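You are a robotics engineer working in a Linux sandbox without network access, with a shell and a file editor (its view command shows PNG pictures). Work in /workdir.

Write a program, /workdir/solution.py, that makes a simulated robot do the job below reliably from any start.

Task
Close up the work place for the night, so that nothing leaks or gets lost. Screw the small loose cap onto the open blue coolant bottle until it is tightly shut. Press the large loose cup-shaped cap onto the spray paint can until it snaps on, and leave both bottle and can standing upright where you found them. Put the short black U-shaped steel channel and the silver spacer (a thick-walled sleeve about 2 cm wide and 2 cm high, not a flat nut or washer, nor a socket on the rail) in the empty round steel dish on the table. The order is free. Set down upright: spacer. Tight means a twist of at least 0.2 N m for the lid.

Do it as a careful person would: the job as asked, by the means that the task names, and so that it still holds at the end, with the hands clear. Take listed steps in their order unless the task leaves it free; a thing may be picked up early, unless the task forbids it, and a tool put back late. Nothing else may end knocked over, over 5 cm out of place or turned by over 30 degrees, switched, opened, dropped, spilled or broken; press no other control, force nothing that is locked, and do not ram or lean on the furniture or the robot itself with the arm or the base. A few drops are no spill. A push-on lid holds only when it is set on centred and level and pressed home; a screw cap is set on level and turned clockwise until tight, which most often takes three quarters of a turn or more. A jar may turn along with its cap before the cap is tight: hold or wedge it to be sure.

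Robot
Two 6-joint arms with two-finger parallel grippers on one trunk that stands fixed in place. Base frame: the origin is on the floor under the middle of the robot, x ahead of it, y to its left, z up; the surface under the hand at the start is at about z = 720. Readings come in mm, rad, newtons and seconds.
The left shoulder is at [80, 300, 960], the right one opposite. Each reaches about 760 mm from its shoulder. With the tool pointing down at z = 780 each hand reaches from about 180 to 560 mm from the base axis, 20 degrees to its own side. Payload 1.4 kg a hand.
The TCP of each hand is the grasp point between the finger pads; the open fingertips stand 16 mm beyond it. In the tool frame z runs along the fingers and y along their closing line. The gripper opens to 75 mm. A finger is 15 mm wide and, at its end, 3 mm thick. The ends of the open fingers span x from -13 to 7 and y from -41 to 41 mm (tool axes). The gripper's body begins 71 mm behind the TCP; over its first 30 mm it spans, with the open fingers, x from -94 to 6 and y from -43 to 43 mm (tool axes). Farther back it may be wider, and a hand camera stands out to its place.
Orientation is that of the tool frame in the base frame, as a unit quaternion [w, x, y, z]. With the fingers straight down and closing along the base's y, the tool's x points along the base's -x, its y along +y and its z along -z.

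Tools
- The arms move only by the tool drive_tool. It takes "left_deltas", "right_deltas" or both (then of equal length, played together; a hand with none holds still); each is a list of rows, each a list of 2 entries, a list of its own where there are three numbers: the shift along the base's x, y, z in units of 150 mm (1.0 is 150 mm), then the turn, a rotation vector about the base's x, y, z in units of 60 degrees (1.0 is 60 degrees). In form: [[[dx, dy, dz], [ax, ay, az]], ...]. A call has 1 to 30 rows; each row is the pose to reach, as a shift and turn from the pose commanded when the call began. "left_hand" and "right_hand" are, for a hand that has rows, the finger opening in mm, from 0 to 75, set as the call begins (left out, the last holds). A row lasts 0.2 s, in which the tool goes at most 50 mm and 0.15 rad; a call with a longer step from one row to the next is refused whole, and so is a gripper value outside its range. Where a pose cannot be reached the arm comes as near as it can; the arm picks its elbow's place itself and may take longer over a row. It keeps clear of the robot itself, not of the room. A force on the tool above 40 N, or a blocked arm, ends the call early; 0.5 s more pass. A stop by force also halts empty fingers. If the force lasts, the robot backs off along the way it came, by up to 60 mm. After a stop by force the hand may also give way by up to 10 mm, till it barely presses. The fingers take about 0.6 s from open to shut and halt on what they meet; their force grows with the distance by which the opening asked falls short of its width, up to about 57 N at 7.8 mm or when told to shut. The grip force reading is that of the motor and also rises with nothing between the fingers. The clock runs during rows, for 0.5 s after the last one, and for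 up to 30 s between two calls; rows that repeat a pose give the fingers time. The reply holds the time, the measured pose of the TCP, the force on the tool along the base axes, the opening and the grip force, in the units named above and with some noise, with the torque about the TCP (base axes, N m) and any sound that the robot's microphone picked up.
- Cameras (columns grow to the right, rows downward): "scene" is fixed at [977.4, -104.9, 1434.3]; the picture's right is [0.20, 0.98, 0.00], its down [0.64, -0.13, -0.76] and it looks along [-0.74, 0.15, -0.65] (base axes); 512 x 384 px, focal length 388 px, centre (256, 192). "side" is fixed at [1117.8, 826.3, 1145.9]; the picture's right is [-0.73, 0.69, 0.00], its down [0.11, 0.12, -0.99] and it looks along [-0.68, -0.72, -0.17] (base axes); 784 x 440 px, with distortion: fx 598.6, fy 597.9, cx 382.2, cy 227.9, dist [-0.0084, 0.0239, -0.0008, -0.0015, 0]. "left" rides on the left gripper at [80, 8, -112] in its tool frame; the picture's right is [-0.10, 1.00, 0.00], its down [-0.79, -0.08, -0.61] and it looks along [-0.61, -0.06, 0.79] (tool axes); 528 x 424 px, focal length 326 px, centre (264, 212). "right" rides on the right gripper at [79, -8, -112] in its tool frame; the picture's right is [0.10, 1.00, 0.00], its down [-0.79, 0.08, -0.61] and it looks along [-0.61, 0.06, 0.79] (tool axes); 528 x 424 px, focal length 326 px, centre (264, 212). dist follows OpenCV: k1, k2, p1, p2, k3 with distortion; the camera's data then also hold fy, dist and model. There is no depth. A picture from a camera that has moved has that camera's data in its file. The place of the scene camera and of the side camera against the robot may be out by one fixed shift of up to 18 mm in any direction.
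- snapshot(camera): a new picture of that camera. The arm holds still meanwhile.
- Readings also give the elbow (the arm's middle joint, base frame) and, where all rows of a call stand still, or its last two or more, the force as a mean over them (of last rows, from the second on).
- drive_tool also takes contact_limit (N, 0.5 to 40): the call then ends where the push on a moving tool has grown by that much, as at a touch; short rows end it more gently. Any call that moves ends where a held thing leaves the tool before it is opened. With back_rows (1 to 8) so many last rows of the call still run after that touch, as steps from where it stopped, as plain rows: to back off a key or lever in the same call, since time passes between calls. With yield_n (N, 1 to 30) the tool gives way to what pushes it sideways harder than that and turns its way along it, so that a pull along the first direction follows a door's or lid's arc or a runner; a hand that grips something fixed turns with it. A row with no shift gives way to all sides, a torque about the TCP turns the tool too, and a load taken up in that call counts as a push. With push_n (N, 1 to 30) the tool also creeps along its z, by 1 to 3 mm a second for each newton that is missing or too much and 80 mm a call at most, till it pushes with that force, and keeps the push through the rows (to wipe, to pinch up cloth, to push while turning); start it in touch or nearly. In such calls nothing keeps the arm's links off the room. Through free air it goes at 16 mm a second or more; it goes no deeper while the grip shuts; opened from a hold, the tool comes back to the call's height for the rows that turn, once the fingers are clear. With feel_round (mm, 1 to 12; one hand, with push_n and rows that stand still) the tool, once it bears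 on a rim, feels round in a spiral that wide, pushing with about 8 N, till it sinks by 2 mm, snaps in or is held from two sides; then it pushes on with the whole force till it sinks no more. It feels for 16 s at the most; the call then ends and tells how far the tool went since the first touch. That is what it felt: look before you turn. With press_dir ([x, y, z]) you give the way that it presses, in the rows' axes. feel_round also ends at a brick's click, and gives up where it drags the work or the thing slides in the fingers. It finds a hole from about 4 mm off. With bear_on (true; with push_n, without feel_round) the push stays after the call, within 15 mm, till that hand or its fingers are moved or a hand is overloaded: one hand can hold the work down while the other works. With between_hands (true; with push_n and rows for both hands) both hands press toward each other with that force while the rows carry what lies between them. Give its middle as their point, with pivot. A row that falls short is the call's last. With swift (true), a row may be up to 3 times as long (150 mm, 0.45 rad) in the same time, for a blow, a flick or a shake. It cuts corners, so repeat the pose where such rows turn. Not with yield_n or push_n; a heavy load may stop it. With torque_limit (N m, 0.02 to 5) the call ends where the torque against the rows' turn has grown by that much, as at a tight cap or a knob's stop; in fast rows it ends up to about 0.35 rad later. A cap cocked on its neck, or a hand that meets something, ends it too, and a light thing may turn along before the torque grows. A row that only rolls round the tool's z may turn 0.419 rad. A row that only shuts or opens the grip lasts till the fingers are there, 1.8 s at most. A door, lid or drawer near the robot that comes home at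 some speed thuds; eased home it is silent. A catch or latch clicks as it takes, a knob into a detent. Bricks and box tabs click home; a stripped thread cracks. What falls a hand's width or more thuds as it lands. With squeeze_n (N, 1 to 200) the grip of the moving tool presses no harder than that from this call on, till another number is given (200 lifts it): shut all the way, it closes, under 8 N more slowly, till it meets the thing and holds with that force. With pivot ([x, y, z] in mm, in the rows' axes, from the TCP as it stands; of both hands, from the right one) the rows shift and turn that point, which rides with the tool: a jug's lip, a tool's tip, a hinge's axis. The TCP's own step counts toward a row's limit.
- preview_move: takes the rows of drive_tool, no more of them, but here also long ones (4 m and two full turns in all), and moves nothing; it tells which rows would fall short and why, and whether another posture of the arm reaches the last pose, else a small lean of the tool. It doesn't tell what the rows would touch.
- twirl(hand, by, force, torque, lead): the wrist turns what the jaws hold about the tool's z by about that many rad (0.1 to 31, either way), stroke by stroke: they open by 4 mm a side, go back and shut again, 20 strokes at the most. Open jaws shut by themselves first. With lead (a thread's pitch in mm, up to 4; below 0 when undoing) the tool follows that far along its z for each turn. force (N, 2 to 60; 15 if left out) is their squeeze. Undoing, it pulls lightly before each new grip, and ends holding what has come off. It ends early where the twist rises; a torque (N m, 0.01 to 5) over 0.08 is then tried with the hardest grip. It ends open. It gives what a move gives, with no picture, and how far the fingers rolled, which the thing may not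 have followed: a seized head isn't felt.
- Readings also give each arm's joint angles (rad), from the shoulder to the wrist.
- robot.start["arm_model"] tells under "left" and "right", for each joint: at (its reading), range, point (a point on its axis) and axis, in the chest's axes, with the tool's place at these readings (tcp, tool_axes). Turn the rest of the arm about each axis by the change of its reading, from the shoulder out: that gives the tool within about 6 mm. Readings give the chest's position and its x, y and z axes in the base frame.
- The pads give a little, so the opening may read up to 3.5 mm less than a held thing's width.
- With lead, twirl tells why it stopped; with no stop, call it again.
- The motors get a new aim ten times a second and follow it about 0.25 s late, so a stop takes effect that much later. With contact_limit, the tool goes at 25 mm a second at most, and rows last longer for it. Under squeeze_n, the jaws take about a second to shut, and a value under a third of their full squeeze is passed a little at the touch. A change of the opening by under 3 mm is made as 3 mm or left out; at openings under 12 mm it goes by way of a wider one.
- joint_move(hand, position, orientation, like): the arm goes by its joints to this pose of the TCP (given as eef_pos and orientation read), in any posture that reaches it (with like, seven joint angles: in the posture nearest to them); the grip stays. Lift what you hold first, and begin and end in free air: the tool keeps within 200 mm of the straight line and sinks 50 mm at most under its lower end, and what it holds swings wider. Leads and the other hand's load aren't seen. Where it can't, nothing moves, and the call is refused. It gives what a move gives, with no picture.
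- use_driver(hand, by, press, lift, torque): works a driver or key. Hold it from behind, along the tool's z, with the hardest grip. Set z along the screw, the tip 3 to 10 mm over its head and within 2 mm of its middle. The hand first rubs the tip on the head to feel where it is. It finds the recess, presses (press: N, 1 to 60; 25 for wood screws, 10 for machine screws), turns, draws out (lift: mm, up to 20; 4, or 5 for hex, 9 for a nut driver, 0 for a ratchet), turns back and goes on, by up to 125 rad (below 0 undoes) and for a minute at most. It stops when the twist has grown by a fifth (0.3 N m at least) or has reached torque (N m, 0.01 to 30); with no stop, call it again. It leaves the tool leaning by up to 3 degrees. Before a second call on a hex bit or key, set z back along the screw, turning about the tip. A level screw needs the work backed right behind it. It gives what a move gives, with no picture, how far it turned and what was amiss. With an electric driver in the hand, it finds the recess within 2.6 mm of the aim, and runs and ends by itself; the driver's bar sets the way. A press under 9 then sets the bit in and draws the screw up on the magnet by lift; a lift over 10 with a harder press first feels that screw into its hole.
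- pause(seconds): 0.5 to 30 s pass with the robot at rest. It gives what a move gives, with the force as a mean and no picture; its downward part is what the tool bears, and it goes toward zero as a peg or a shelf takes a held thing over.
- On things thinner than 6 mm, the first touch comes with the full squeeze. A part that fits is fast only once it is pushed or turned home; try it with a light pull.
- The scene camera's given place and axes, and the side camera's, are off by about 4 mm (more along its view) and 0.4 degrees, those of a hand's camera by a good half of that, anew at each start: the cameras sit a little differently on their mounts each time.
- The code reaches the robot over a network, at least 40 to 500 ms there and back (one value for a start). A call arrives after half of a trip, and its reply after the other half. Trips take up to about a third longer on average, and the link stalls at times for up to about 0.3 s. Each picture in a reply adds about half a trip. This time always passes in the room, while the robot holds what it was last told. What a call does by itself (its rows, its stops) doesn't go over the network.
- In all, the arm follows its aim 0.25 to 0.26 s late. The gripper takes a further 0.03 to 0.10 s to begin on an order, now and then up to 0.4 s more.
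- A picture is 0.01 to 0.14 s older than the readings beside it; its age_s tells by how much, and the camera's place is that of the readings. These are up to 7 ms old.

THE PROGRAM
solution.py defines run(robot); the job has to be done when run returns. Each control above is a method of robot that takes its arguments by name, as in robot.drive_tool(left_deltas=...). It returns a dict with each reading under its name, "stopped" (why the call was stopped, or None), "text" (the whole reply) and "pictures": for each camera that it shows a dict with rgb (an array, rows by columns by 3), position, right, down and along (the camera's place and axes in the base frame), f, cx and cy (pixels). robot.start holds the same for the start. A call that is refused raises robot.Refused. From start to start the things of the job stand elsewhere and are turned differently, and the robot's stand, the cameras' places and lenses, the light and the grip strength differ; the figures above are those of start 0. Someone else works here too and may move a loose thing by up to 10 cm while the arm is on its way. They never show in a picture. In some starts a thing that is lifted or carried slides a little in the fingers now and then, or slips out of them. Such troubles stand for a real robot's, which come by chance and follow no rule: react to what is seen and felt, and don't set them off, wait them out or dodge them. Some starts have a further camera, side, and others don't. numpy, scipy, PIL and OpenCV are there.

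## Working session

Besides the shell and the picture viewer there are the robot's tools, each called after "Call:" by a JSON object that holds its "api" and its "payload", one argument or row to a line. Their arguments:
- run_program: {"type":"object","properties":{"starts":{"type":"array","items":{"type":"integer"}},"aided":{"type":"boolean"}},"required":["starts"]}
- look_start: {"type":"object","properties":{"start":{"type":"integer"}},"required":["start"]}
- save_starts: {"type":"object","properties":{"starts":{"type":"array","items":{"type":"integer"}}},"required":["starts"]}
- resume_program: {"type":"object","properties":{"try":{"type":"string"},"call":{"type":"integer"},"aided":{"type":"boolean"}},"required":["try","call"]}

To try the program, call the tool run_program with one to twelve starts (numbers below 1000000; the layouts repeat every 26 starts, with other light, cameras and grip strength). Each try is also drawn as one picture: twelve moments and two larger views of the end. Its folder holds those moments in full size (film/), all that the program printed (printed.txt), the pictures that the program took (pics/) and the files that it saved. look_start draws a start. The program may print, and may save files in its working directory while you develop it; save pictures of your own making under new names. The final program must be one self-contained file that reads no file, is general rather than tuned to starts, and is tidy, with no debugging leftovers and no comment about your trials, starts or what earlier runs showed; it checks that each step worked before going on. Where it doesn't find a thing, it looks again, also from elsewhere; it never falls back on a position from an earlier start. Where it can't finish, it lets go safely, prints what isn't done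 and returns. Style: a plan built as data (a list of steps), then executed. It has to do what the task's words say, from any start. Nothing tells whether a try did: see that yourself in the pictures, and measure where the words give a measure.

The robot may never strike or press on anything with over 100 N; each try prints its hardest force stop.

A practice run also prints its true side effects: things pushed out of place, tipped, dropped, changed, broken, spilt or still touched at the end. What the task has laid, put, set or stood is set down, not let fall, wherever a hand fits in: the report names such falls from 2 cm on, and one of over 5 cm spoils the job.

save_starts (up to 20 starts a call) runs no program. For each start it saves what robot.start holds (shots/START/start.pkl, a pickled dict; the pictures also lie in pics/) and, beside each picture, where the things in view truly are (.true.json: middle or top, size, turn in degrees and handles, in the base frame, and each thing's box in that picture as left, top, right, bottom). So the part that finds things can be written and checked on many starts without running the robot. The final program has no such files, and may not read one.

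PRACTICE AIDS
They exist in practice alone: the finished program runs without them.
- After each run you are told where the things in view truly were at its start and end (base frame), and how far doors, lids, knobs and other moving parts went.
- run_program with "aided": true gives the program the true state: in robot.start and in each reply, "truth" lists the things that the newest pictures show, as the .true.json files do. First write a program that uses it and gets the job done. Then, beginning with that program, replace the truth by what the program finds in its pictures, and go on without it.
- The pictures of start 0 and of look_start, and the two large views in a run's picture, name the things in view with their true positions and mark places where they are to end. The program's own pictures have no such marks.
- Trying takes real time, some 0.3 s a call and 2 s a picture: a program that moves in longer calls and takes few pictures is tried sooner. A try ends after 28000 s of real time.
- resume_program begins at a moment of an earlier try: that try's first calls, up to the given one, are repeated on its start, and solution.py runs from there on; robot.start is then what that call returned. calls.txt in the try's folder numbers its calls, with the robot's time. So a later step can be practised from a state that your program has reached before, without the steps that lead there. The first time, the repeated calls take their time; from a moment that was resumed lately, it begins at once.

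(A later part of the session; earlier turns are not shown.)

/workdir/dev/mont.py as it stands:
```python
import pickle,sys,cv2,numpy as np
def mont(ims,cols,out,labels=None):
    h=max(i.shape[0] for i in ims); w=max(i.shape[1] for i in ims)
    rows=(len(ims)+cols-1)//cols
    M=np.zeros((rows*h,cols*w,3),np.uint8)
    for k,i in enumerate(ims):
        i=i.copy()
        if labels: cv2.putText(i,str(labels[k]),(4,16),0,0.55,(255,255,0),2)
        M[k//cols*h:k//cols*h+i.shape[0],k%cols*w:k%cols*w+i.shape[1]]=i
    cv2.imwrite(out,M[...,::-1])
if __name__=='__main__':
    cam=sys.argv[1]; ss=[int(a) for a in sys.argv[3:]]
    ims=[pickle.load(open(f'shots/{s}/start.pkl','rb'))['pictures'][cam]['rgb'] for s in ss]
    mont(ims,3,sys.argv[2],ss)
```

View /workdir/v/a.png

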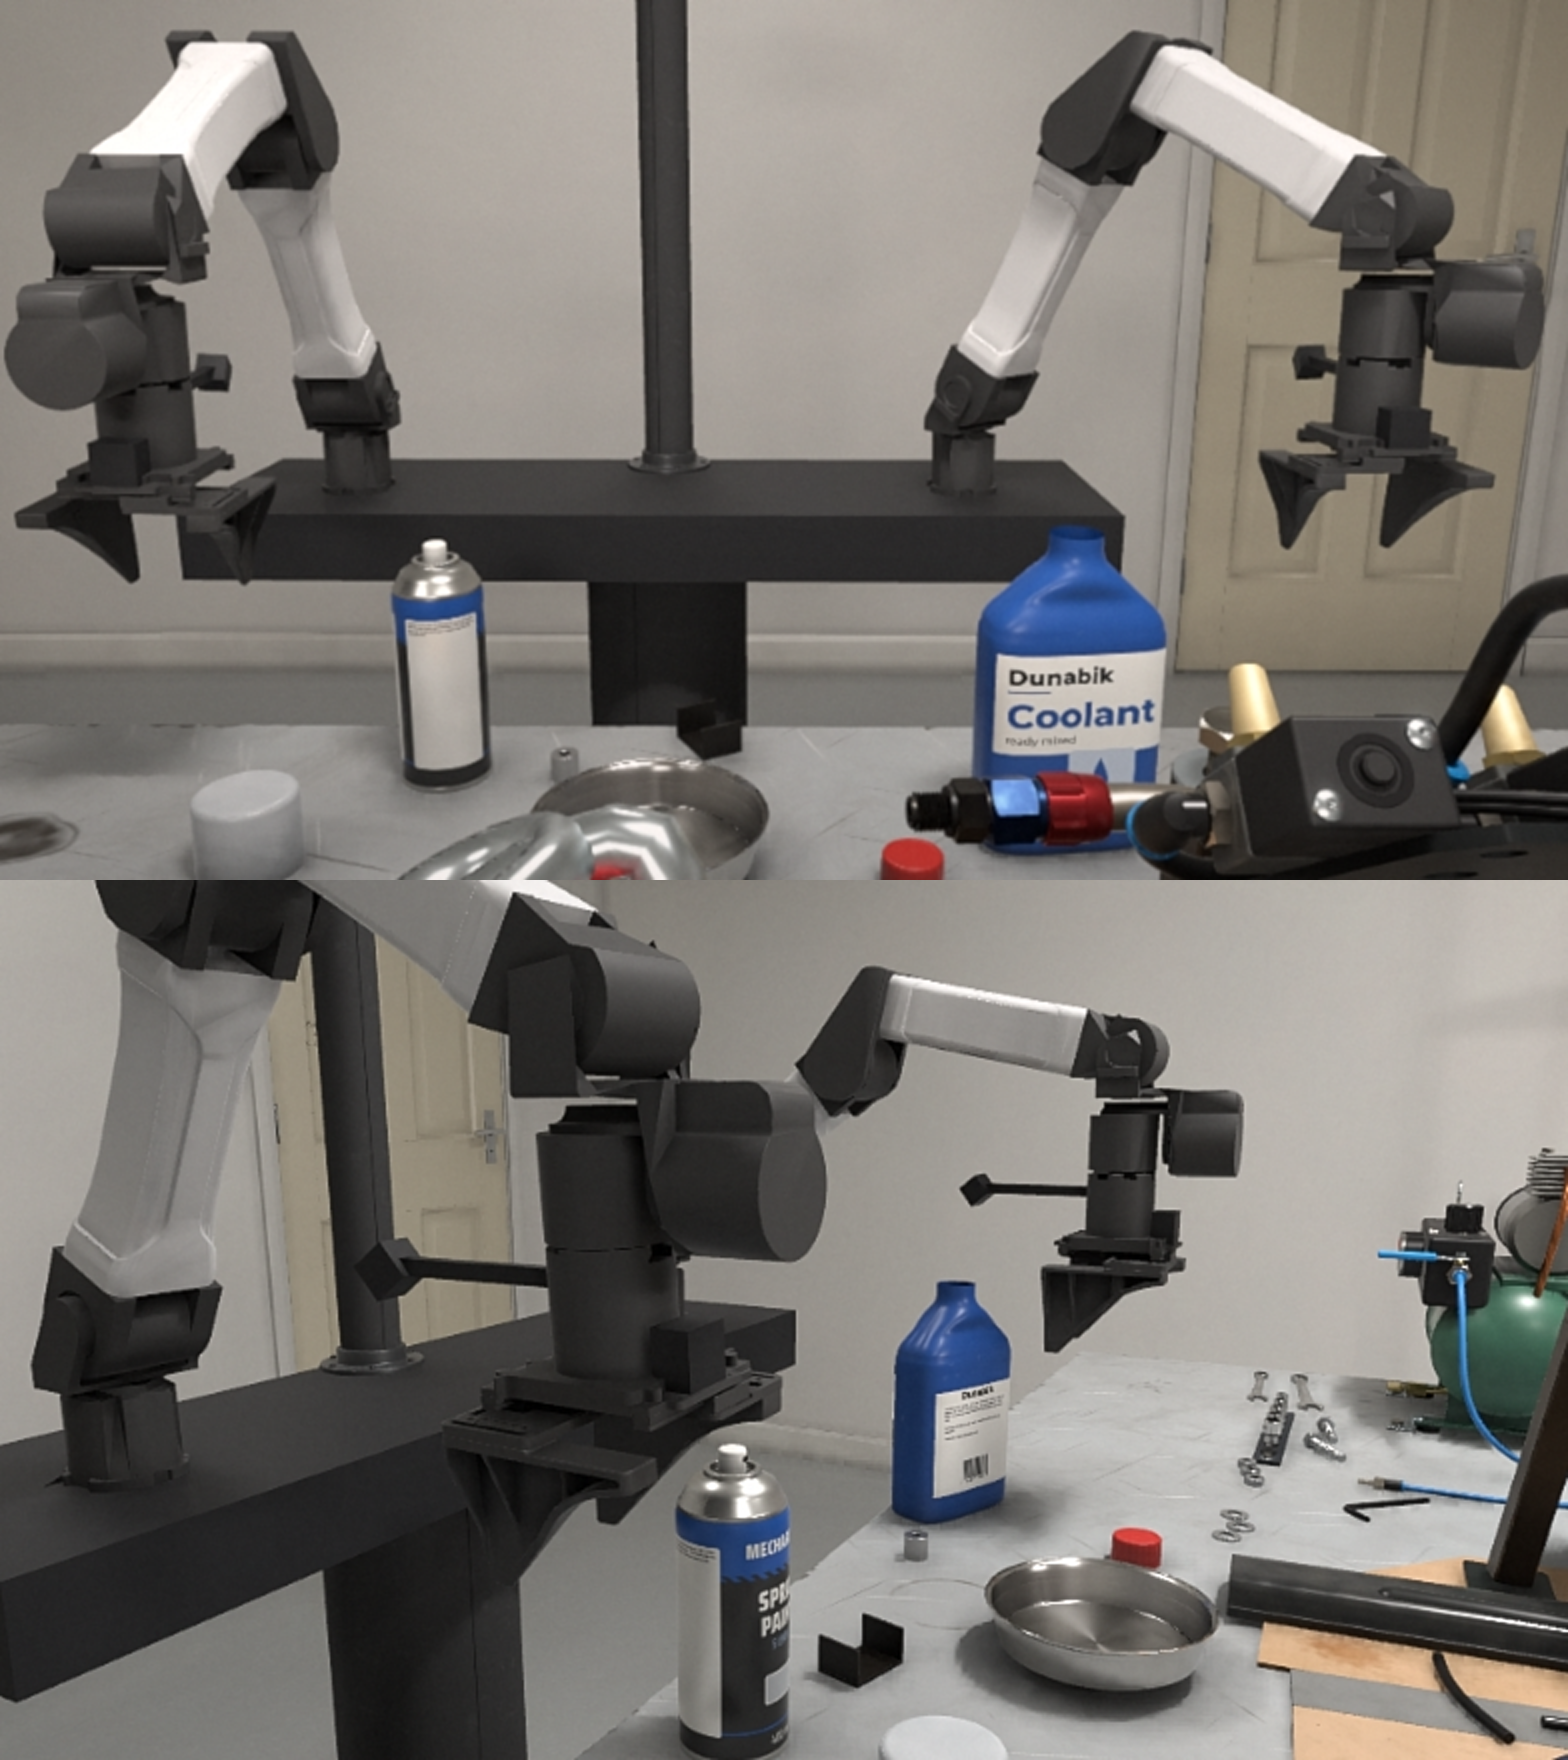

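```bash
cd /workdir; cat > dev/base.py <<'E'
import numpy as np, pickle, time
from scipy.spatial.transform import Rotation as Ro
np.set_printoptions(precision=2,suppress=True,linewidth=200)
R0=np.diag([-1.,1,-1]); SIDE={'left':1,'right':-1}
def rx(a): c,s=np.cos(a),np.sin(a); return np.array([[1,0,0],[0,c,-s],[0,s,c]])
def ry(a): c,s=np.cos(a),np.sin(a); return np.array([[c,0,s],[0,1,0],[-s,0,c]])
def rz(a): c,s=np.cos(a),np.sin(a); return np.array([[c,-s,0],[s,c,0],[0,0,1]])
D=np.pi/180
LO=np.array([-2.58,-1.535,0.035,-1.535,-1.535,-2.059]); HI=np.array([2.58,2.059,3.054,1.535,1.535,2.059])
FA=np.arctan2(60,245); L1=264; L2=np.hypot(60,245)
def fk(h,q):
    th,a,b,c,ps,ro=q
    Rz=rz(th); al=FA-(a+b-np.pi/2); ph=a+b+c-np.pi
    j5=np.array([20+L1*np.sin(a)+L2*np.cos(al),0,L1*np.cos(a)+L2*np.sin(al)])
    W=Rz@(j5+ry(ph)@[0,0,-74])+[60,300*SIDE[h],960]
    R=Rz@ry(ph)@rx(ps)@rz(ro)@R0
    return W+R@[44,0,166.3],R
def ik(h,p,R):
    W=np.asarray(p,float)-R@[44,0,166.3]-[60,300*SIDE[h],960]
    th=np.arctan2(W[1],W[0]); M=rz(-th)@R@R0
    ps=-np.arcsin(np.clip(M[1,2],-1,1)); ph=np.arctan2(M[0,2],M[2,2]); ro=np.arctan2(M[1,0],M[1,1])
    x=np.hypot(W[0],W[1])-20+74*np.sin(ph); z=W[2]+74*np.cos(ph)
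    d=np.hypot(x,z)
    if d>L1+L2-0.5 or d<60: return None
    a=np.arctan2(x,z)-np.arccos((L1**2+d*d-L2**2)/(2*L1*d))
    al=np.arctan2(z-L1*np.cos(a),x-L1*np.sin(a)); b=FA-al+np.pi/2-a
    return np.array([th,a,b,ph+np.pi-a-b,ps,ro])
def ok(q,m=0.04): return q is not None and (q>LO+m).all() and (q<HI-m).all()
def joints(h,r):
    q=r[h+'_joint angles']; s=SIDE[h]
    return np.array([-s*q[0],q[1],q[3],q[4],s*(q[5]-np.pi/2),s*q[6]])
def pose(h,r):
    w,x,y,z=r[h+'_orientation']
    return np.array(r[h+'_eef_pos']),Ro.from_quat([x,y,z,w]).as_matrix()
def ori(az,tilt,roll=0): return rz(az*D)@ry(-tilt*D)@rz(roll*D)@R0
def rv(R): return Ro.from_matrix(R).as_rotvec()
def rm(v): return Ro.from_rotvec(v).as_matrix()
class Bot:
    def __init__(s,robot):
        s.robot=robot; s.r=robot.start; s.log=[]
        s.cmd={h:pose(h,s.r) for h in SIDE}
    def pose(s,h): return pose(h,s.r)
    def rows(s,h,poses,**kw):
        for i in range(0,len(poses),30):
            p0,R0_=s.cmd[h]; part=poses[i:i+30]
            rows=[[((p-p0)/150).tolist(),(rv(R@R0_.T)/(60*D)).tolist()] for p,R in part]
            s.r=s.robot.drive_tool(**{h+'_deltas':rows},**kw); s.cmd[h]=part[-1]
            if s.r['stopped']: print('STOP',s.r['stopped']); s.cmd[h]=s.pose(h); break
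        return s.r
    def line(s,h,p,R=None,step=35,**kw):
        p0,Ra=s.cmd[h]; R=Ra if R is None else R; p=np.array(p,float); w=rv(R@Ra.T)
        n=int(max(np.linalg.norm(p-p0)/step,np.linalg.norm(w)/0.12))+1
        return s.rows(h,[(p0+(p-p0)*k/n,rm(w*k/n)@Ra) for k in range(1,n+1)],**kw)
    def jmove(s,h,p,R,**kw):
        qa=ik(h,*s.cmd[h]); qb=ik(h,p,R)
        if not ok(qb,0.0): print('unreachable',h,p,qb); return None
        n=int(np.abs(qb-qa).max()/0.05)+1
        return s.rows(h,[fk(h,qa+(qb-qa)*k/n) for k in range(1,n+1)],**kw)
    def hand(s,h,w,n=2,**kw): return s.rows(h,[s.cmd[h]]*n,**{h+'_hand':w},**kw)
    def snap(s,c,tag=''):
        r=s.robot.snapshot(camera=c)
        s.log.append(dict(tag=tag,cam=c,pic=r['pictures'][c],truth=r.get('truth'),r={k:v for k,v in s.r.items() if k not in('pictures','truth')}))
        return r
    def save(s): pickle.dump(s.log,open('log.pkl','wb'))
    def show(s,h,tag=''):
        p,R=s.pose(h); r=s.r
        print(tag,'t',r['time'],'p',p,'dp',p-s.cmd[h][0],'dR',rv(R@s.cmd[h][1].T)/D,'F',r[h+'_wrist_force'],'T',r[h+'_torque'],'w',r[h+'_width'],r[h+'_grasp_force'])
    def extra(s):
        print('   |',[l for l in s.r['text'].split('\n') if not l.startswith(('left_','right_','chest','time','left joints','right joints'))])
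def things(truth):
    th={}
    for t in truth:
        n=t['name']
        if n=='lid': n='cap' if min(t['size'][:2])<55 else 'cup'
        n={'coolant bottle':'bottle','spray can':'can','steel channel':'channel','steel spacer':'spacer','steel parts dish':'dish','dish':'goal'}.get(n,n)
        th[n]=t
    return th
E
cat > solution.py <<'E'
import sys; sys.path.insert(0,'/workdir/dev')
from base import *
def run(robot):
    b=Bot(robot)
    for h in SIDE:
        print(h,joints(h,b.r),ik(h,*b.pose(h)))
        b.line(h,b.cmd[h][0]+[0,0,110]); b.show(h)
    h='left'
    for ax in range(3):
        for st in (1,1,1,1,1,-1,-1,-1,-1,-1,-1,3,3,-3,-3):
            d=np.zeros(3); d[ax]=st
            b.line(h,b.cmd[h][0]+d); b.show(h,f'{ax} {st}')
    for k in range(3):
        b.r=robot.pause(seconds=1); b.show(h,'pause')
    for k in range(3):
        b.rows(h,[b.cmd[h]]*3); b.show(h,'still')
    for h in SIDE:
        s=SIDE[h]
        for (x,y,z,tilt,roll) in [(350,300,1000,5,0),(450,300,1010,20,0),(550,300,1010,35,0),(620,300,1010,45,0),(600,150,1010,45,0),(450,100,1010,20,0),(450,100,1010,20,60),(450,100,1010,20,-60),(450,100,1010,20,-100),(450,100,1010,20,100),(520,0,1010,40,0),(520,0,900,20,0),(560,0,820,30,0),(480,60,820,5,0),(480,60,820,5,50*s),(480,60,1010,25,0),(350,300,1000,5,0)]:
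            p=np.array([x,y*s,z]); az=np.degrees(np.arctan2(p[1]-300*s,p[0]-60))
            if b.jmove(h,p,ori(az,tilt,roll)) is None: continue
            b.show(h,str((x,y,z,tilt,roll))); b.snap(h)
    b.save()
E
```

```text
(no output)
```

Call:
{"api": "run_program", "payload": {
  "starts": [10],
  "aided": true
}}

```text
start 10: the program ran to its end; ended at 209 s after 125 calls; force stops 0; side effects: none; picture: runs/004_start10/film.png
truly, at the start (base frame, mm): coolant bottle middle [478.0, 355.0, 831.0], turned -102.0 degrees; spray can middle [364.0, -166.0, 809.0], turned 15.0 degrees; steel channel middle [373.0, 43.0, 733.0], turned -67.0 degrees; dish top [552.0, -14.0, 734.0], turned 14.0 degrees; steel spacer middle [412.0, 113.0, 730.0], turned -25.0 degrees; lid middle [520.0, -170.0, 746.0], turned -90.0 degrees; cross screwdriver middle [615.0, -350.0, 735.0], turned -86.0 degrees; flat screwdriver middle [665.0, -370.0, 735.0], turned -83.0 degrees; nut middle [595.0, 560.0, 724.0], turned -90.0 degrees; nut middle [601.0, 532.0, 724.0], turned -65.0 degrees; nut middle [607.0, 504.0, 724.0], turned -40.0 degrees; socket middle [612.0, 636.0, 742.0], turned -90.0 degrees; steel parts dish middle [552.0, -14.0, 741.0], turned 14.0 degrees; insulating tape middle [625.0, -535.0, 729.0], turned -90.0 degrees; socket middle [612.0, 669.0, 742.0], turned -90.0 degrees; socket middle [612.0, 702.0, 742.0], turned -90.0 degrees
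truly, at the end (base frame, mm): coolant bottle middle [478.0, 355.0, 831.0], turned -102.0 degrees; spray can middle [364.0, -166.0, 809.0], turned 15.0 degrees; steel channel middle [373.0, 43.0, 733.0], turned -67.0 degrees; dish top [552.0, -14.0, 734.0], turned 14.0 degrees; steel spacer middle [412.0, 113.0, 730.0], turned -25.0 degrees; lid middle [520.0, -170.0, 746.0], turned -90.0 degrees; lid middle [540.0, 250.0, 731.0], turned -90.0 degrees; washer middle [600.0, 340.0, 721.0], turned -90.0 degrees; cross screwdriver middle [615.0, -350.0, 735.0], turned -86.0 degrees; washer middle [608.0, 370.0, 721.0], turned -90.0 degrees; washer middle [600.0, 400.0, 721.0], turned -90.0 degrees; flat screwdriver middle [665.0, -370.0, 735.0], turned -83.0 degrees; nut middle [607.0, 504.0, 724.0], turned -40.0 degrees; nut middle [601.0, 532.0, 724.0], turned -65.0 degrees; steel parts dish middle [552.0, -14.0, 741.0], turned 14.0 degrees
truly, parts that move: pliers handle turns from 0 (shut) to 28 (open) degrees: 0 at the start, 0 to 0 on the way, 0 at the end; degreaser spray trigger turns from 0 (shut) to 20 (open) degrees: -0 at the start, -0 to -0 on the way, -0 at the end
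[8.1, -0.8, 3.4] T [0.02, 0.04, 0.0] w 75.0 0.0
(350, 300, 1000, 5, 0) t 134.4 p [ 351.5 -299.5  998. ] dp [ 1.5  0.5 -2. ] dR [-0.12  0.99  0.22] F [3.6, 0.3, 1.2] T [-0.03, 0.09, 0.01] w 75.0 0.1
(450, 300, 1010, 20, 0) t 136.5 p [ 447.2 -300.  1010.7] dp [-2.8  0.   0.7] dR [-0.13  0.3   0.09] F [-7.5, 0.6, -3.5] T [-0.03, 0.08, -0.02] w 75.0 0.0
(550, 300, 1010, 35, 0) t 138.8 p [ 547.1 -301.4 1010.5] dp [-2.9 -1.4  0.5] dR [0.  0.2 0. ] F [-7.4, -0.6, -3.1] T [-0.04, 0.08, -0.02] w 75.0 0.0
(620, 300, 1010, 45, 0) t 140.6 p [ 618.2 -300.5 1012.2] dp [-1.8 -0.5  2.2] dR [0.06 0.33 0.15] F [-6.6, -0.1, -2.6] T [0.0, 0.04, 0.02] w 75.0 0.1
(600, 150, 1010, 45, 0) t 142.9 p [ 600.7 -150.3 1010.7] dp [ 0.7 -0.3  0.7] dR [ 0.12 -0.09 -0.17] F [2.3, 0.6, 1.3] T [-0.02, 0.06, -0.03] w 75.0 0.1
(450, 100, 1010, 20, 0) t 146.2 p [ 448.7 -101.  1002. ] dp [-1.3 -1.  -8. ] dR [-0.42  1.09 -0.3 ] F [-2.1, -1.4, -3.0] T [0.06, -0.07, -0.04] w 75.0 0.0
(450, 100, 1010, 20, 60) t 151.2 p [ 449.1  -99.  1004.6] dp [-0.9  1.  -5.4] dR [ 0.    0.84 -0.62] F [6.2, 3.0, 3.1] T [0.02, 0.07, -0.01] w 75.0 0.0
(450, 100, 1010, 20, -60) t 161.0 p [ 449.1  -99.  1007.5] dp [-0.9  1.  -2.5] dR [-0.19  0.22  0.42] F [4.1, 1.0, 1.1] T [-0.02, 0.05, 0.07] w 75.0 0.1
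(450, 100, 1010, 20, -100) t 164.9 p [ 450.1  -99.2 1005.3] dp [ 0.1  0.8 -4.7] dR [-0.37  0.65  0.5 ] F [1.2, 0.8, -1.0] T [-0.07, -0.01, 0.01] w 75.0 0.0
(450, 100, 1010, 20, 100) t 180.6 p [ 449.6 -100.2 1007.3] dp [-0.4 -0.2 -2.7] dR [ 0.12  0.55 -0.53] F [0.6, -0.2, -1.6] T [0.04, 0.05, -0.04] w 75.0 0.0
(520, 0, 1010, 40, 0) t 189.0 p [ 516.6   -0.4 1013.4] dp [-3.4 -0.4  3.4] dR [-0.08 -0.34  0.35] F [-0.1, 0.3, 1.2] T [-0.08, 0.06, 0.09] w 75.0 0.0
unreachable right [520   0 900] None
(560, 0, 820, 30, 0) t 191.9 p [558.6   0.5 823.5] dp [-1.4  0.5  3.5] dR [0.   0.02 0.39] F [-10.6, -6.4, 0.7] T [-0.02, 0.07, 0.02] w 75.0 0.1
(480, 60, 820, 5, 0) t 195.2 p [479.8 -58.6 820.5] dp [-0.2  1.4  0.5] dR [ 0.38 -0.24  0.31] F [-0.5, -1.2, -0.8] T [0.02, -0.02, 0.05] w 75.0 0.0
(480, 60, 820, 5, -50) t 199.6 p [477.4 -59.5 813.8] dp [-2.6  0.5 -6.2] dR [-0.47  0.71  0.56] F [6.8, 3.9, 0.4] T [-0.03, 0.01, 0.08] w 75.0 0.2
(480, 60, 1010, 25, 0) t 204.1 p [ 480.7  -61.1 1000.3] dp [ 0.7 -1.1 -9.7] dR [-0.56  1.12 -0.72] F [1.7, 0.5, -2.1] T [0.07, -0.05, -0.01] w 75.0 0.0
(350, 300, 1000, 5, 0) t 208.2 p [ 351.8 -299.7 1000.2] dp [1.8 0.3 0.2] dR [-0.    0.3   0.11] F [5.2, 0.8, 3.3] T [0.01, -0.02, -0.02] w 75.0 0.1
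```

```bash
cd /workdir; head -75 runs/004_start10/printed.txt | cut -c1-150; python3 - <<'E'
import sys; sys.path.insert(0,'dev')
from mont import *
L=pickle.load(open('runs/004_start10/log.pkl','rb'))
print(len(L)); print(L[4]['truth'][:4])
mont([cv2.resize(l['pic']['rgb'],None,fx=0.6,fy=0.6,interpolation=cv2.INTER_AREA) for l in L[:25]],5,'v/a.png',list(range(32)))
E
```

```text
left [ 0.76  0.47  1.61  1.05  0.   -0.76] [ 0.77  0.47  1.61  1.05  0.   -0.76]
 t 1.4 p [294.1 566.5 995.1] dp [ 0.6 -0.2 -2.4] dR [-0.11  0.11  0.  ] F [-2.6, -3.4, -3.2] T [0.02, -0.04, 0.04] w 75.0 0.1
right [ 0.01  0.47  1.63  1.04 -0.01  0.01] [ 0.01  0.47  1.63  1.04 -0.01  0.01]
 t 3.0 p [ 397.  -298.5  990.7] dp [-1.2  1.3 -3.9] dR [-0.    0.57  0.11] F [-6.5, -0.8, -3.3] T [-0.02, -0.03, 0.03] w 75.0 0.0
0 1 t 3.9 p [294.8 567.  997.3] dp [ 0.3  0.3 -0.2] dR [ 0.11 -0.11 -0.  ] F [-3.0, -2.5, -1.9] T [0.0, -0.05, 0.05] w 75.0 0.1
0 1 t 4.8 p [295.4 566.9 997.6] dp [-0.1  0.2  0.1] dR [ 0.12 -0.11 -0.11] F [-3.4, -3.6, -3.3] T [-0.02, -0.06, -0.01] w 75.0 0.1
0 1 t 5.8 p [295.8 566.9 998.6] dp [-0.7  0.2  1.1] dR [ 0.23 -0.11 -0.11] F [-4.1, -3.0, -2.4] T [0.03, 0.0, -0.02] w 75.0 0.0
0 1 t 6.7 p [296.3 567.  998.9] dp [-1.2  0.3  1.4] dR [ 0.23 -0.11 -0.11] F [-4.2, -3.9, -1.1] T [0.02, -0.03, -0.02] w 75.0 0.1
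0 1 t 7.6 p [296.8 567.1 998.6] dp [-1.7  0.4  1.1] dR [ 0.23 -0.11 -0.23] F [-3.3, -2.6, -1.9] T [0.0, -0.05, -0.02] w 75.0 0.3
0 -1 t 8.6 p [296.8 567.4 998.7] dp [-0.7  0.7  1.2] dR [ 0.23 -0.23 -0.11] F [-0.5, 0.1, 0.5] T [0.02, 0.04, -0.05] w 75.0 0.1
0 -1 t 9.5 p [296.1 567.7 998.6] dp [-0.4  1.   1.1] dR [ 0.23 -0.23 -0.  ] F [2.7, 2.6, 2.5] T [0.03, 0.04, 0.03] w 75.0 0.0
0 -1 t 10.4 p [296.2 567.5 998.5] dp [0.7 0.8 1. ] dR [ 0.23 -0.23 -0.11] F [1.5, 1.0, 2.0] T [0.01, 0.0, -0.05] w 75.0 0.1
0 -1 t 11.4 p [295.6 567.9 998.5] dp [1.1 1.2 1. ] dR [ 0.23 -0.11  0.  ] F [2.3, 1.6, 1.7] T [0.01, 0.02, 0.03] w 75.0 0.0
0 -1 t 12.3 p [295.  567.3 997.4] dp [ 1.5  0.6 -0.1] dR [-0.    0.11  0.  ] F [2.6, 2.7, 1.3] T [-0.01, -0.01, 0.03] w 75.0 0.1
0 -1 t 13.2 p [293.1 566.  994.5] dp [ 0.6 -0.7 -3. ] dR [-0.34  0.46  0.  ] F [6.6, 4.8, 3.5] T [-0.01, 0.05, 0.02] w 75.0 0.0
0 3 t 14.2 p [294.1 565.2 994.5] dp [-1.4 -1.5 -3. ] dR [-0.34  0.46 -0.11] F [-2.7, -1.9, -1.9] T [-0.03, -0.02, 0.0] w 75.0 0.0
0 3 t 15.1 p [296.5 566.3 996.6] dp [-2.  -0.4 -0.9] dR [ 0.    0.   -0.11] F [-5.9, -5.8, -3.8] T [0.02, 0.0, -0.01] w 75.0 0.0
0 -3 t 16.0 p [295.7 567.1 996.7] dp [ 0.2  0.4 -0.8] dR [0. 0. 0.] F [2.3, 2.2, 2.1] T [-0.02, 0.0, 0.04] w 75.0 0.2
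0 -3 t 17.0 p [294.  567.1 995.6] dp [ 1.5  0.4 -1.9] dR [-0.11  0.23  0.  ] F [2.4, 1.7, 2.1] T [0.0, 0.0, 0.04] w 75.0 0.1
1 1 t 17.9 p [294.  567.1 995.6] dp [ 1.5 -0.6 -1.9] dR [-0.11  0.23  0.  ] F [3.2, 2.3, 2.2] T [0.01, 0.03, 0.02] w 75.0 0.1
1 1 t 18.8 p [293.8 567.3 995.6] dp [ 1.3 -1.4 -1.9] dR [-0.11  0.23  0.  ] F [3.3, 1.5, 1.1] T [0.0, -0.02, 0.03] w 75.0 0.0
1 1 t 19.8 p [293.4 567.6 995.7] dp [ 0.9 -2.1 -1.8] dR [-0.12  0.23  0.12] F [0.5, -0.2, -0.7] T [0.01, 0.02, 0.02] w 75.0 0.0
1 1 t 20.7 p [293.2 569.5 997.6] dp [ 0.7 -1.2  0.1] dR [-0.   -0.    0.11] F [0.0, 1.2, -0.5] T [0.0, 0.01, -0.01] w 75.0 0.2
1 1 t 21.6 p [292.8 570.4 997.8] dp [ 0.3 -1.3  0.3] dR [-0.   -0.12  0.11] F [-3.6, -4.2, -2.4] T [0.04, 0.0, 0.02] w 75.0 0.0
1 -1 t 22.5 p [293.2 570.1 997.9] dp [ 0.7 -0.6  0.4] dR [ 0.11 -0.11 -0.  ] F [-0.7, -1.0, -1.0] T [0.04, -0.01, 0.03] w 75.0 0.0
1 -1 t 23.5 p [293.2 570.1 997.9] dp [0.7 0.4 0.4] dR [ 0.   -0.11 -0.  ] F [-0.9, -0.4, -0.3] T [0.03, -0.02, 0.0] w 75.0 0.0
1 -1 t 24.4 p [293.4 569.5 998. ] dp [0.9 0.8 0.5] dR [ 0.11 -0.11 -0.  ] F [0.9, 0.0, 0.7] T [0.02, -0.01, -0.02] w 75.0 0.0
1 -1 t 25.4 p [292.8 567.9 996.3] dp [ 0.3  0.2 -1.2] dR [-0.23  0.23 -0.11] F [0.7, -0.1, -0.7] T [0.0, 0.0, -0.01] w 75.0 0.1
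1 -1 t 26.3 p [292.9 567.6 996.3] dp [ 0.4  0.9 -1.2] dR [-0.23  0.23 -0.11] F [1.4, 1.7, 0.3] T [-0.01, -0.03, -0.02] w 75.0 0.0
1 -1 t 27.2 p [292.9 567.6 996.3] dp [ 0.4  1.9 -1.2] dR [-0.23  0.23 -0.11] F [1.0, 2.1, 0.9] T [0.0, 0.0, -0.04] w 75.0 0.1
1 3 t 28.3 p [292.2 568.2 996. ] dp [-0.3 -0.5 -1.5] dR [-0.23  0.34  0.  ] F [-1.6, -1.1, -0.4] T [-0.01, -0.02, -0.05] w 75.0 0.0
1 3 t 29.2 p [292.4 570.  997.4] dp [-0.1 -1.7 -0.1] dR [-0.11 -0.   -0.  ] F [-3.2, -3.2, -2.8] T [-0.02, -0.02, 0.02] w 75.0 0.0
1 -3 t 30.2 p [292.9 569.6 997.6] dp [0.4 0.9 0.1] dR [0. 0. 0.] F [4.3, 2.6, 2.2] T [0.01, -0.01, 0.02] w 75.0 0.1
1 -3 t 31.1 p [291.4 566.8 994.2] dp [-1.1  1.1 -3.3] dR [-0.57  0.57 -0.11] F [2.5, 3.1, 1.9] T [-0.08, -0.01, -0.02] w 75.0 0.1
2 1 t 32.0 p [291.3 566.3 994.1] dp [-1.2  0.6 -4.4] dR [-0.57  0.69 -0.11] F [-1.8, -0.2, -1.6] T [0.04, -0.01, -0.03] w 75.0 0.1
2 1 t 32.9 p [292.  565.9 994.9] dp [-0.5  0.2 -4.6] dR [-0.46  0.57 -0.11] F [-2.7, -1.8, -2.8] T [0.04, -0.02, -0.03] w 75.0 0.0
2 1 t 33.9 p [291.7 565.8 995.2] dp [-0.8  0.1 -5.3] dR [-0.57  0.57 -0.11] F [-0.9, -0.5, -2.3] T [0.01, -0.01, -0.06] w 75.0 0.1
2 1 t 34.8 p [292.7 566.6 998.9] dp [ 0.2  0.9 -2.6] dR [-0.23  0.34 -0.11] F [-3.4, -3.2, -3.6] T [0.05, -0.02, -0.02] w 75.0 0.0
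2 1 t 35.8 p [292.8 566.7 999.1] dp [ 0.3  1.  -3.4] dR [-0.23  0.23 -0.11] F [-0.2, 0.7, -1.0] T [0.03, -0.04, -0.01] w 75.0 0.0
2 -1 t 36.7 p [292.9 566.9 999. ] dp [ 0.4  1.2 -2.5] dR [-0.11  0.23 -0.11] F [-1.2, -0.1, -1.0] T [0.0, -0.01, -0.06] w 75.0 0.1
2 -1 t 37.6 p [292.7 567.  998.8] dp [ 0.2  1.3 -1.7] dR [-0.11  0.11  0.  ] F [3.0, 3.4, 1.5] T [-0.02, 0.04, -0.05] w 75.0 0.0
2 -1 t 38.7 p [291.9 566.4 996.1] dp [-0.6  0.7 -3.4] dR [-0.34  0.46  0.  ] F [2.1, 3.2, 1.5] T [-0.03, 0.01, -0.03] w 75.0 0.1
2 -1 t 39.6 p [291.9 566.3 996. ] dp [-0.6  0.6 -2.5] dR [-0.46  0.46 -0.11] F [-0.1, 0.6, 0.2] T [-0.02, 0.03, -0.01] w 75.0 0.0
2 -1 t 40.5 p [291.9 566.3 996. ] dp [-0.6  0.6 -1.5] dR [-0.46  0.46 -0.11] F [-0.4, 0.6, 0.2] T [0.0, 0.04, -0.03] w 75.0 0.1
2 -1 t 41.5 p [292.4 566.8 995.9] dp [-0.1  1.1 -0.6] dR [-0.23  0.34 -0.11] F [1.8, 0.9, 1.6] T [0.01, 0.01, -0.04] w 75.0 0.1
2 3 t 42.4 p [292.4 566.4 996.1] dp [-0.1  0.7 -3.4] dR [-0.34  0.34 -0.11] F [0.3, 2.3, -0.4] T [0.02, 0.0, -0.04] w 75.0 0.2
2 3 t 43.3 p [ 292.5  565.7 1000.1] dp [ 0.   0.  -2.4] dR [-0.23  0.34  0.  ] F [-2.7, -2.0, -1.4] T [0.03, -0.02, -0.04] w 75.0 0.0
2 -3 t 44.3 p [ 292.7  566.9 1000.1] dp [0.2 1.2 0.6] dR [-0.11  0.11  0.  ] F [4.4, 4.4, 3.4] T [-0.07, 0.02, -0.01] w 75.0 0.1
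2 -3 t 45.2 p [293.3 566.9 996.1] dp [ 0.8  1.2 -0.4] dR [-0.11  0.23  0.  ] F [-0.4, 0.5, 0.7] T [-0.02, 0.04, 0.03] w 75.0 0.1
pause t 46.9 p [293.3 566.7 996.2] dp [ 0.8  1.  -0.3] dR [-0.11  0.23  0.  ] F [1.9, 1.4, 1.1] T [0.0, 0.04, 0.02] w 75.0 0.0
pause t 48.7 p [293.3 566.7 996.2] dp [ 0.8  1.  -0.3] dR [-0.11  0.23  0.  ] F [2.3, 2.5, 1.1] T [-0.04, 0.03, -0.08] w 75.0 0.0
pause t 50.4 p [293.3 566.6 996.2] dp [ 0.8  0.9 -0.3] dR [-0.11  0.23  0.  ] F [2.3, 1.9, 0.5] T [-0.06, 0.02, -0.05] w 75.0 0.0
still t 51.7 p [293.3 566.6 996.2] dp [ 0.8  0.9 -0.3] dR [-0.11  0.23  0.  ] F [0.4, 1.8, 1.4] T [-0.03, 0.03, -0.01] w 75.0 0.1
still t 53.0 p [293.3 566.6 996.2] dp [ 0.8  0.9 -0.3] dR [-0.11  0.23 -0.11] F [0.9, 2.6, 1.1] T [-0.03, 0.04, -0.05] w 75.0 0.1
still t 54.4 p [293.3 566.5 996.1] dp [ 0.8  0.8 -0.4] dR [-0.11  0.23 -0.11] F [0.5, 1.2, 0.9] T [-0.06, 0.03, 0.0] w 75.0 0.1
(350, 300, 1000, 5, 0) t 58.3 p [351.6 299.8 998.6] dp [ 1.6 -0.2 -1.4] dR [-0.22  0.76 -0.24] F [1.5, 0.9, -1.0] T [-0.03, -0.03, -0.06] w 75.0 0.1
(450, 300, 1010, 20, 0) t 60.4 p [ 448.5  298.2 1010.4] dp [-1.5 -1.8  0.4] dR [-0.09  0.42 -0.13] F [-5.9, 0.2, -3.8] T [-0.05, 0.06, -0.05] w 75.0 0
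(550, 300, 1010, 35, 0) t 62.7 p [ 547.3  300.  1012. ] dp [-2.7  0.   2. ] dR [-0.11  0.45 -0.03] F [-7.2, -0.6, -3.4] T [0.02, -0.03, 0.03] w 75.0 0
(620, 300, 1010, 45, 0) t 64.5 p [ 616.6  298.3 1012. ] dp [-3.4 -1.7  2. ] dR [-0.02  0.44 -0.26] F [-12.5, 0.9, -5.4] T [-0.05, -0.03, -0.04] w 75.0
(600, 150, 1010, 45, 0) t 66.8 p [ 598.7  150.7 1011.7] dp [-1.3  0.7  1.7] dR [-0.21 -0.08  0.38] F [5.7, -1.1, 3.4] T [0.02, 0.09, -0.05] w 75.0 0.1
(450, 100, 1010, 20, 0) t 70.1 p [ 453.4  102.7 1006.2] dp [ 3.4  2.7 -3.8] dR [0.05 0.1  0.38] F [1.7, -0.8, -0.4] T [-0.04, -0.05, -0.03] w 75.0 0.0
(450, 100, 1010, 20, 60) t 75.2 p [ 450.2   98.7 1006.4] dp [ 0.2 -1.3 -3.6] dR [ 0.48  0.53 -0.54] F [10.5, -3.5, 3.9] T [0.01, 0.08, -0.08] w 75.0 0
(450, 100, 1010, 20, -60) t 84.8 p [ 450.4  100.4 1005.5] dp [ 0.4  0.4 -4.5] dR [-0.06  0.76  0.53] F [-2.6, 2.3, -2.5] T [-0.04, -0.01, 0.0] w 75.0 
(450, 100, 1010, 20, -100) t 88.7 p [ 450.2  100.5 1006.5] dp [ 0.2  0.5 -3.5] dR [0.02 0.59 0.29] F [5.1, -2.3, 2.2] T [-0.04, 0.08, 0.01] w 75.0 0.2
(450, 100, 1010, 20, 100) t 104.5 p [ 448.9   99.5 1006.5] dp [-1.1 -0.5 -3.5] dR [ 0.62  0.28 -0.36] F [0.5, -1.2, 1.1] T [0.09, 0.01, 0.01] w 75.0 0
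(520, 0, 1010, 40, 0) t 112.9 p [ 518.1    2.4 1012.5] dp [-1.9  2.4  2.5] dR [-0.2  0.2  0.5] F [-11.2, 8.0, -7.1] T [-0.08, -0.07, 0.05] w 75.0 0.0
unreachable left [520   0 900] None
(560, 0, 820, 30, 0) t 115.7 p [557.9  -0.2 824.6] dp [-2.1 -0.2  4.6] dR [-0.15 -0.17 -0.06] F [-3.0, 1.3, 0.7] T [0.07, 0.06, 0.02] w 75.0 0.0
(480, 60, 820, 5, 0) t 119.0 p [479.8  58.  824.4] dp [-0.2 -2.   4.4] dR [-0.16 -0.3  -0.3 ] F [-11.8, 6.9, -0.7] T [-0.06, -0.02, -0.07] w 75.0 0.0
(480, 60, 820, 5, 50) t 123.5 p [479.   60.  814.2] dp [-1.   0.  -5.8] dR [ 0.51  0.48 -0.55] F [8.5, -5.3, -0.1] T [0.05, 0.03, -0.02] w 75.0 0.0
(480, 60, 1010, 25, 0) t 127.9 p [ 481.2   60.8 1003.8] dp [ 1.2  0.8 -6.2] dR [0.23 0.72 0.67] F [7.2, -3.2, 3.6] T [0.03, 0.06, 0.05] w 75.0 0.2
(350, 300, 1000, 5, 0) t 132.0 p [352.2 297.4 999.6] dp [ 2.2 -2.6 -0.4] dR [ 0.13  0.19 -0.45] F [8.1, -0.8, 3.4] T [0.02, 0.04, 0.0] w 75.0 0.0
(350, 300, 1000, 5, 0) t 134.4 p [ 351.5 -299.5  998. ] dp [ 1.5  0.5 -2. ] dR [-0.12  0.99  0.22] F [3.6, 0.3, 1.2] T [-0.03, 0.09, 0.01] w 75.0 0.1
(450, 300, 1010, 20, 0) t 136.5 p [ 447.2 -300.  1010.7] dp [-2.8  0.   0.7] dR [-0.13  0.3   0.09] F [-7.5, 0.6, -3.5] T [-0.03, 0.08, -0.02] w 75.0 
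(550, 300, 1010, 35, 0) t 138.8 p [ 547.1 -301.4 1010.5] dp [-2.9 -1.4  0.5] dR [0.  0.2 0. ] F [-7.4, -0.6, -3.1] T [-0.04, 0.08, -0.02] w 75.0 0.0
32
[{'name': 'coolant bottle', 'centre': [478.0, 355.0, 831.0], 'size': [117.0, 58.0, 223.0], 'yaw': -102.0, 'tilt': 0, 'foot_top_z': [720.0, 943.0]}, {'name': 'spray can', 'centre': [364.0, -166.0, 809.0], 'size': [66.0, 66.0, 179.0], 'yaw': 15.0, 'tilt': 0, 'foot_top_z': [720.0, 899.0]}, {'name': 'steel channel', 'centre': [373.0, 43.0, 733.0], 'size': [48.0, 34.0, 26.0], 'yaw': -67.0, 'tilt': 0, 'foot_top_z': [720.0, 746.0]}, {'name': 'dish', 'top': [552.0, -14.0, 734.0], 'size': [94.0, 94.0], 'yaw': 14.0}]
```

View /workdir/v/a.png

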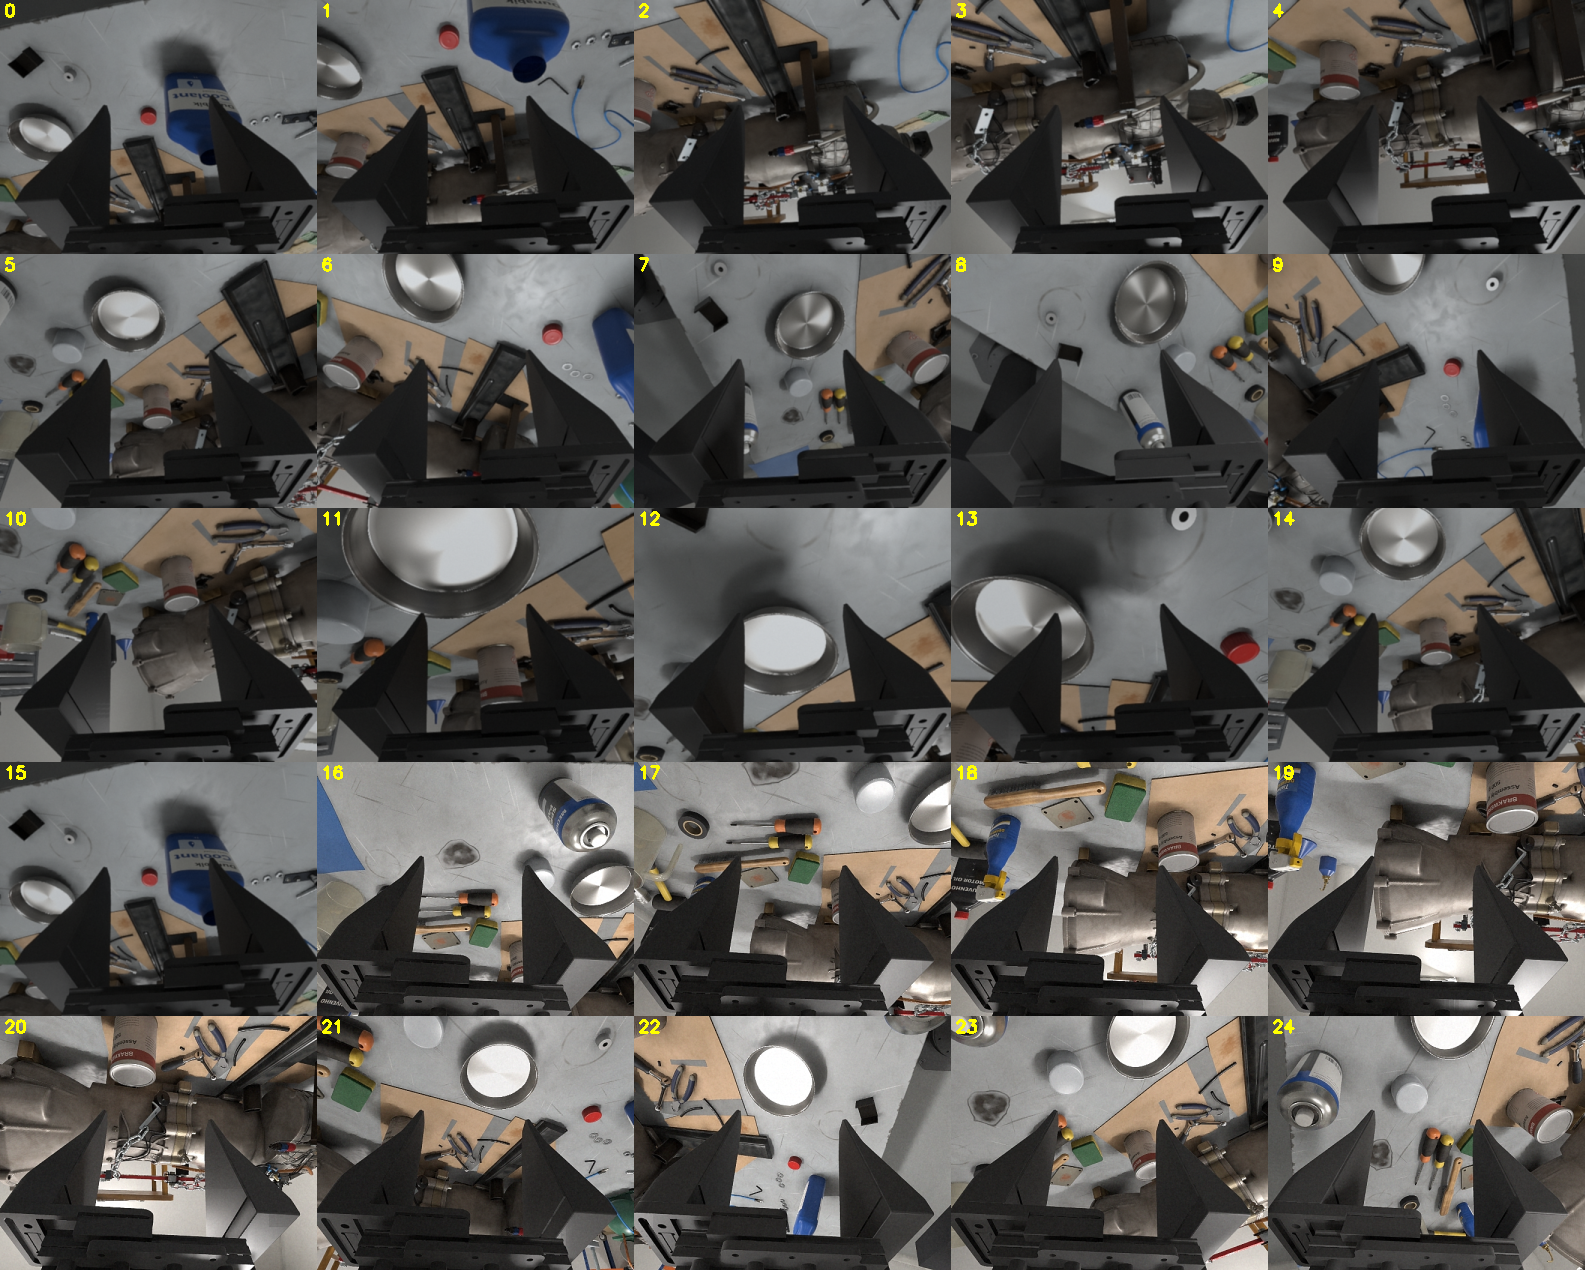

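```bash
cd /workdir; ls runs/004_start10/pics | head -20 | tr '\n' ' '; cat > dev/ov.py <<'E'
import sys; sys.path.insert(0,'/workdir/dev')
from base import *; from mont import mont; import cv2
def camRt(p): return np.array([p['right'],p['down'],p['along']]),np.array(p['position'],float)
def proj(p,X,Rt=None):
    R,t=camRt(p) if Rt is None else Rt
    c=(np.asarray(X,float)-t)@R.T
    return np.stack([p['cx']+p['f']*c[...,0]/c[...,2],p['cy']+p['f']*c[...,1]/c[...,2]],-1),c[...,2]
def circ(x,y,z,r,n=40): a=np.linspace(0,2*np.pi,n); return np.c_[x+r*np.cos(a),y+r*np.sin(a),np.full(n,z)]
def outlines(truth):
    out=[]
    for t in truth:
        if 'centre' not in t or 'size' not in t: continue
        x,y,z=t['centre']; n=t['name']; z0,z1=t['foot_top_z']; r=t['size'][0]/2
        if n in('lid','steel spacer'): out+=[circ(x,y,z0,r),circ(x,y,z1,r)]
        elif n in('washer','steel parts dish'): out.append(circ(x,y,z1,r))
        elif n=='spray can': out+=[circ(x,y,z0,r),circ(x,y,z1,7),circ(x,y,z0+148,r)]
        elif n=='coolant bottle': out.append(circ(x,y,z1,17))
        if n in('steel channel','coolant bottle'):
            a,b=t['size'][0]/2,t['size'][1]/2
            for zz in (z0,z1)[:2 if n=='steel channel' else 1]: out.append(np.array([[a,b,0],[a,-b,0],[-a,-b,0],[-a,b,0],[a,b,0]])@rz(t['yaw']*D).T+[x,y,zz])
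    return out
def draw(p,curves,Rt=None,k=1,col=(0,255,0),im=None):
    if im is None: im=cv2.resize(p['rgb'],None,fx=k,fy=k,interpolation=cv2.INTER_CUBIC)
    for c in curves:
        u,z=proj(p,c,Rt)
        if (z>20).all(): cv2.polylines(im,[np.round((u*k-0.5)*16).astype(np.int32)],False,col,1,cv2.LINE_AA,4)
    return im
if __name__=='__main__':
    L=pickle.load(open(sys.argv[1],'rb')); ids=[int(a) for a in sys.argv[2:]]
    mont([draw(L[i]['pic'],outlines(L[i]['truth'])) for i in ids],3,'/workdir/v/a.png',ids)
E
python3 dev/ov.py runs/004_start10/log.pkl 0 1 7 8 13 16 21 22 24
```

```text
000_left.json 000_left.png 000_right.json 000_right.png 000_scene.json 000_scene.png 000_side.json 000_side.png 065_left.json 065_left.png 067_left.json 067_left.png 069_left.json 069_left.png 072_left.json 072_left.png 074_left.json 074_left.png 077_left.json 077_left.png 
```

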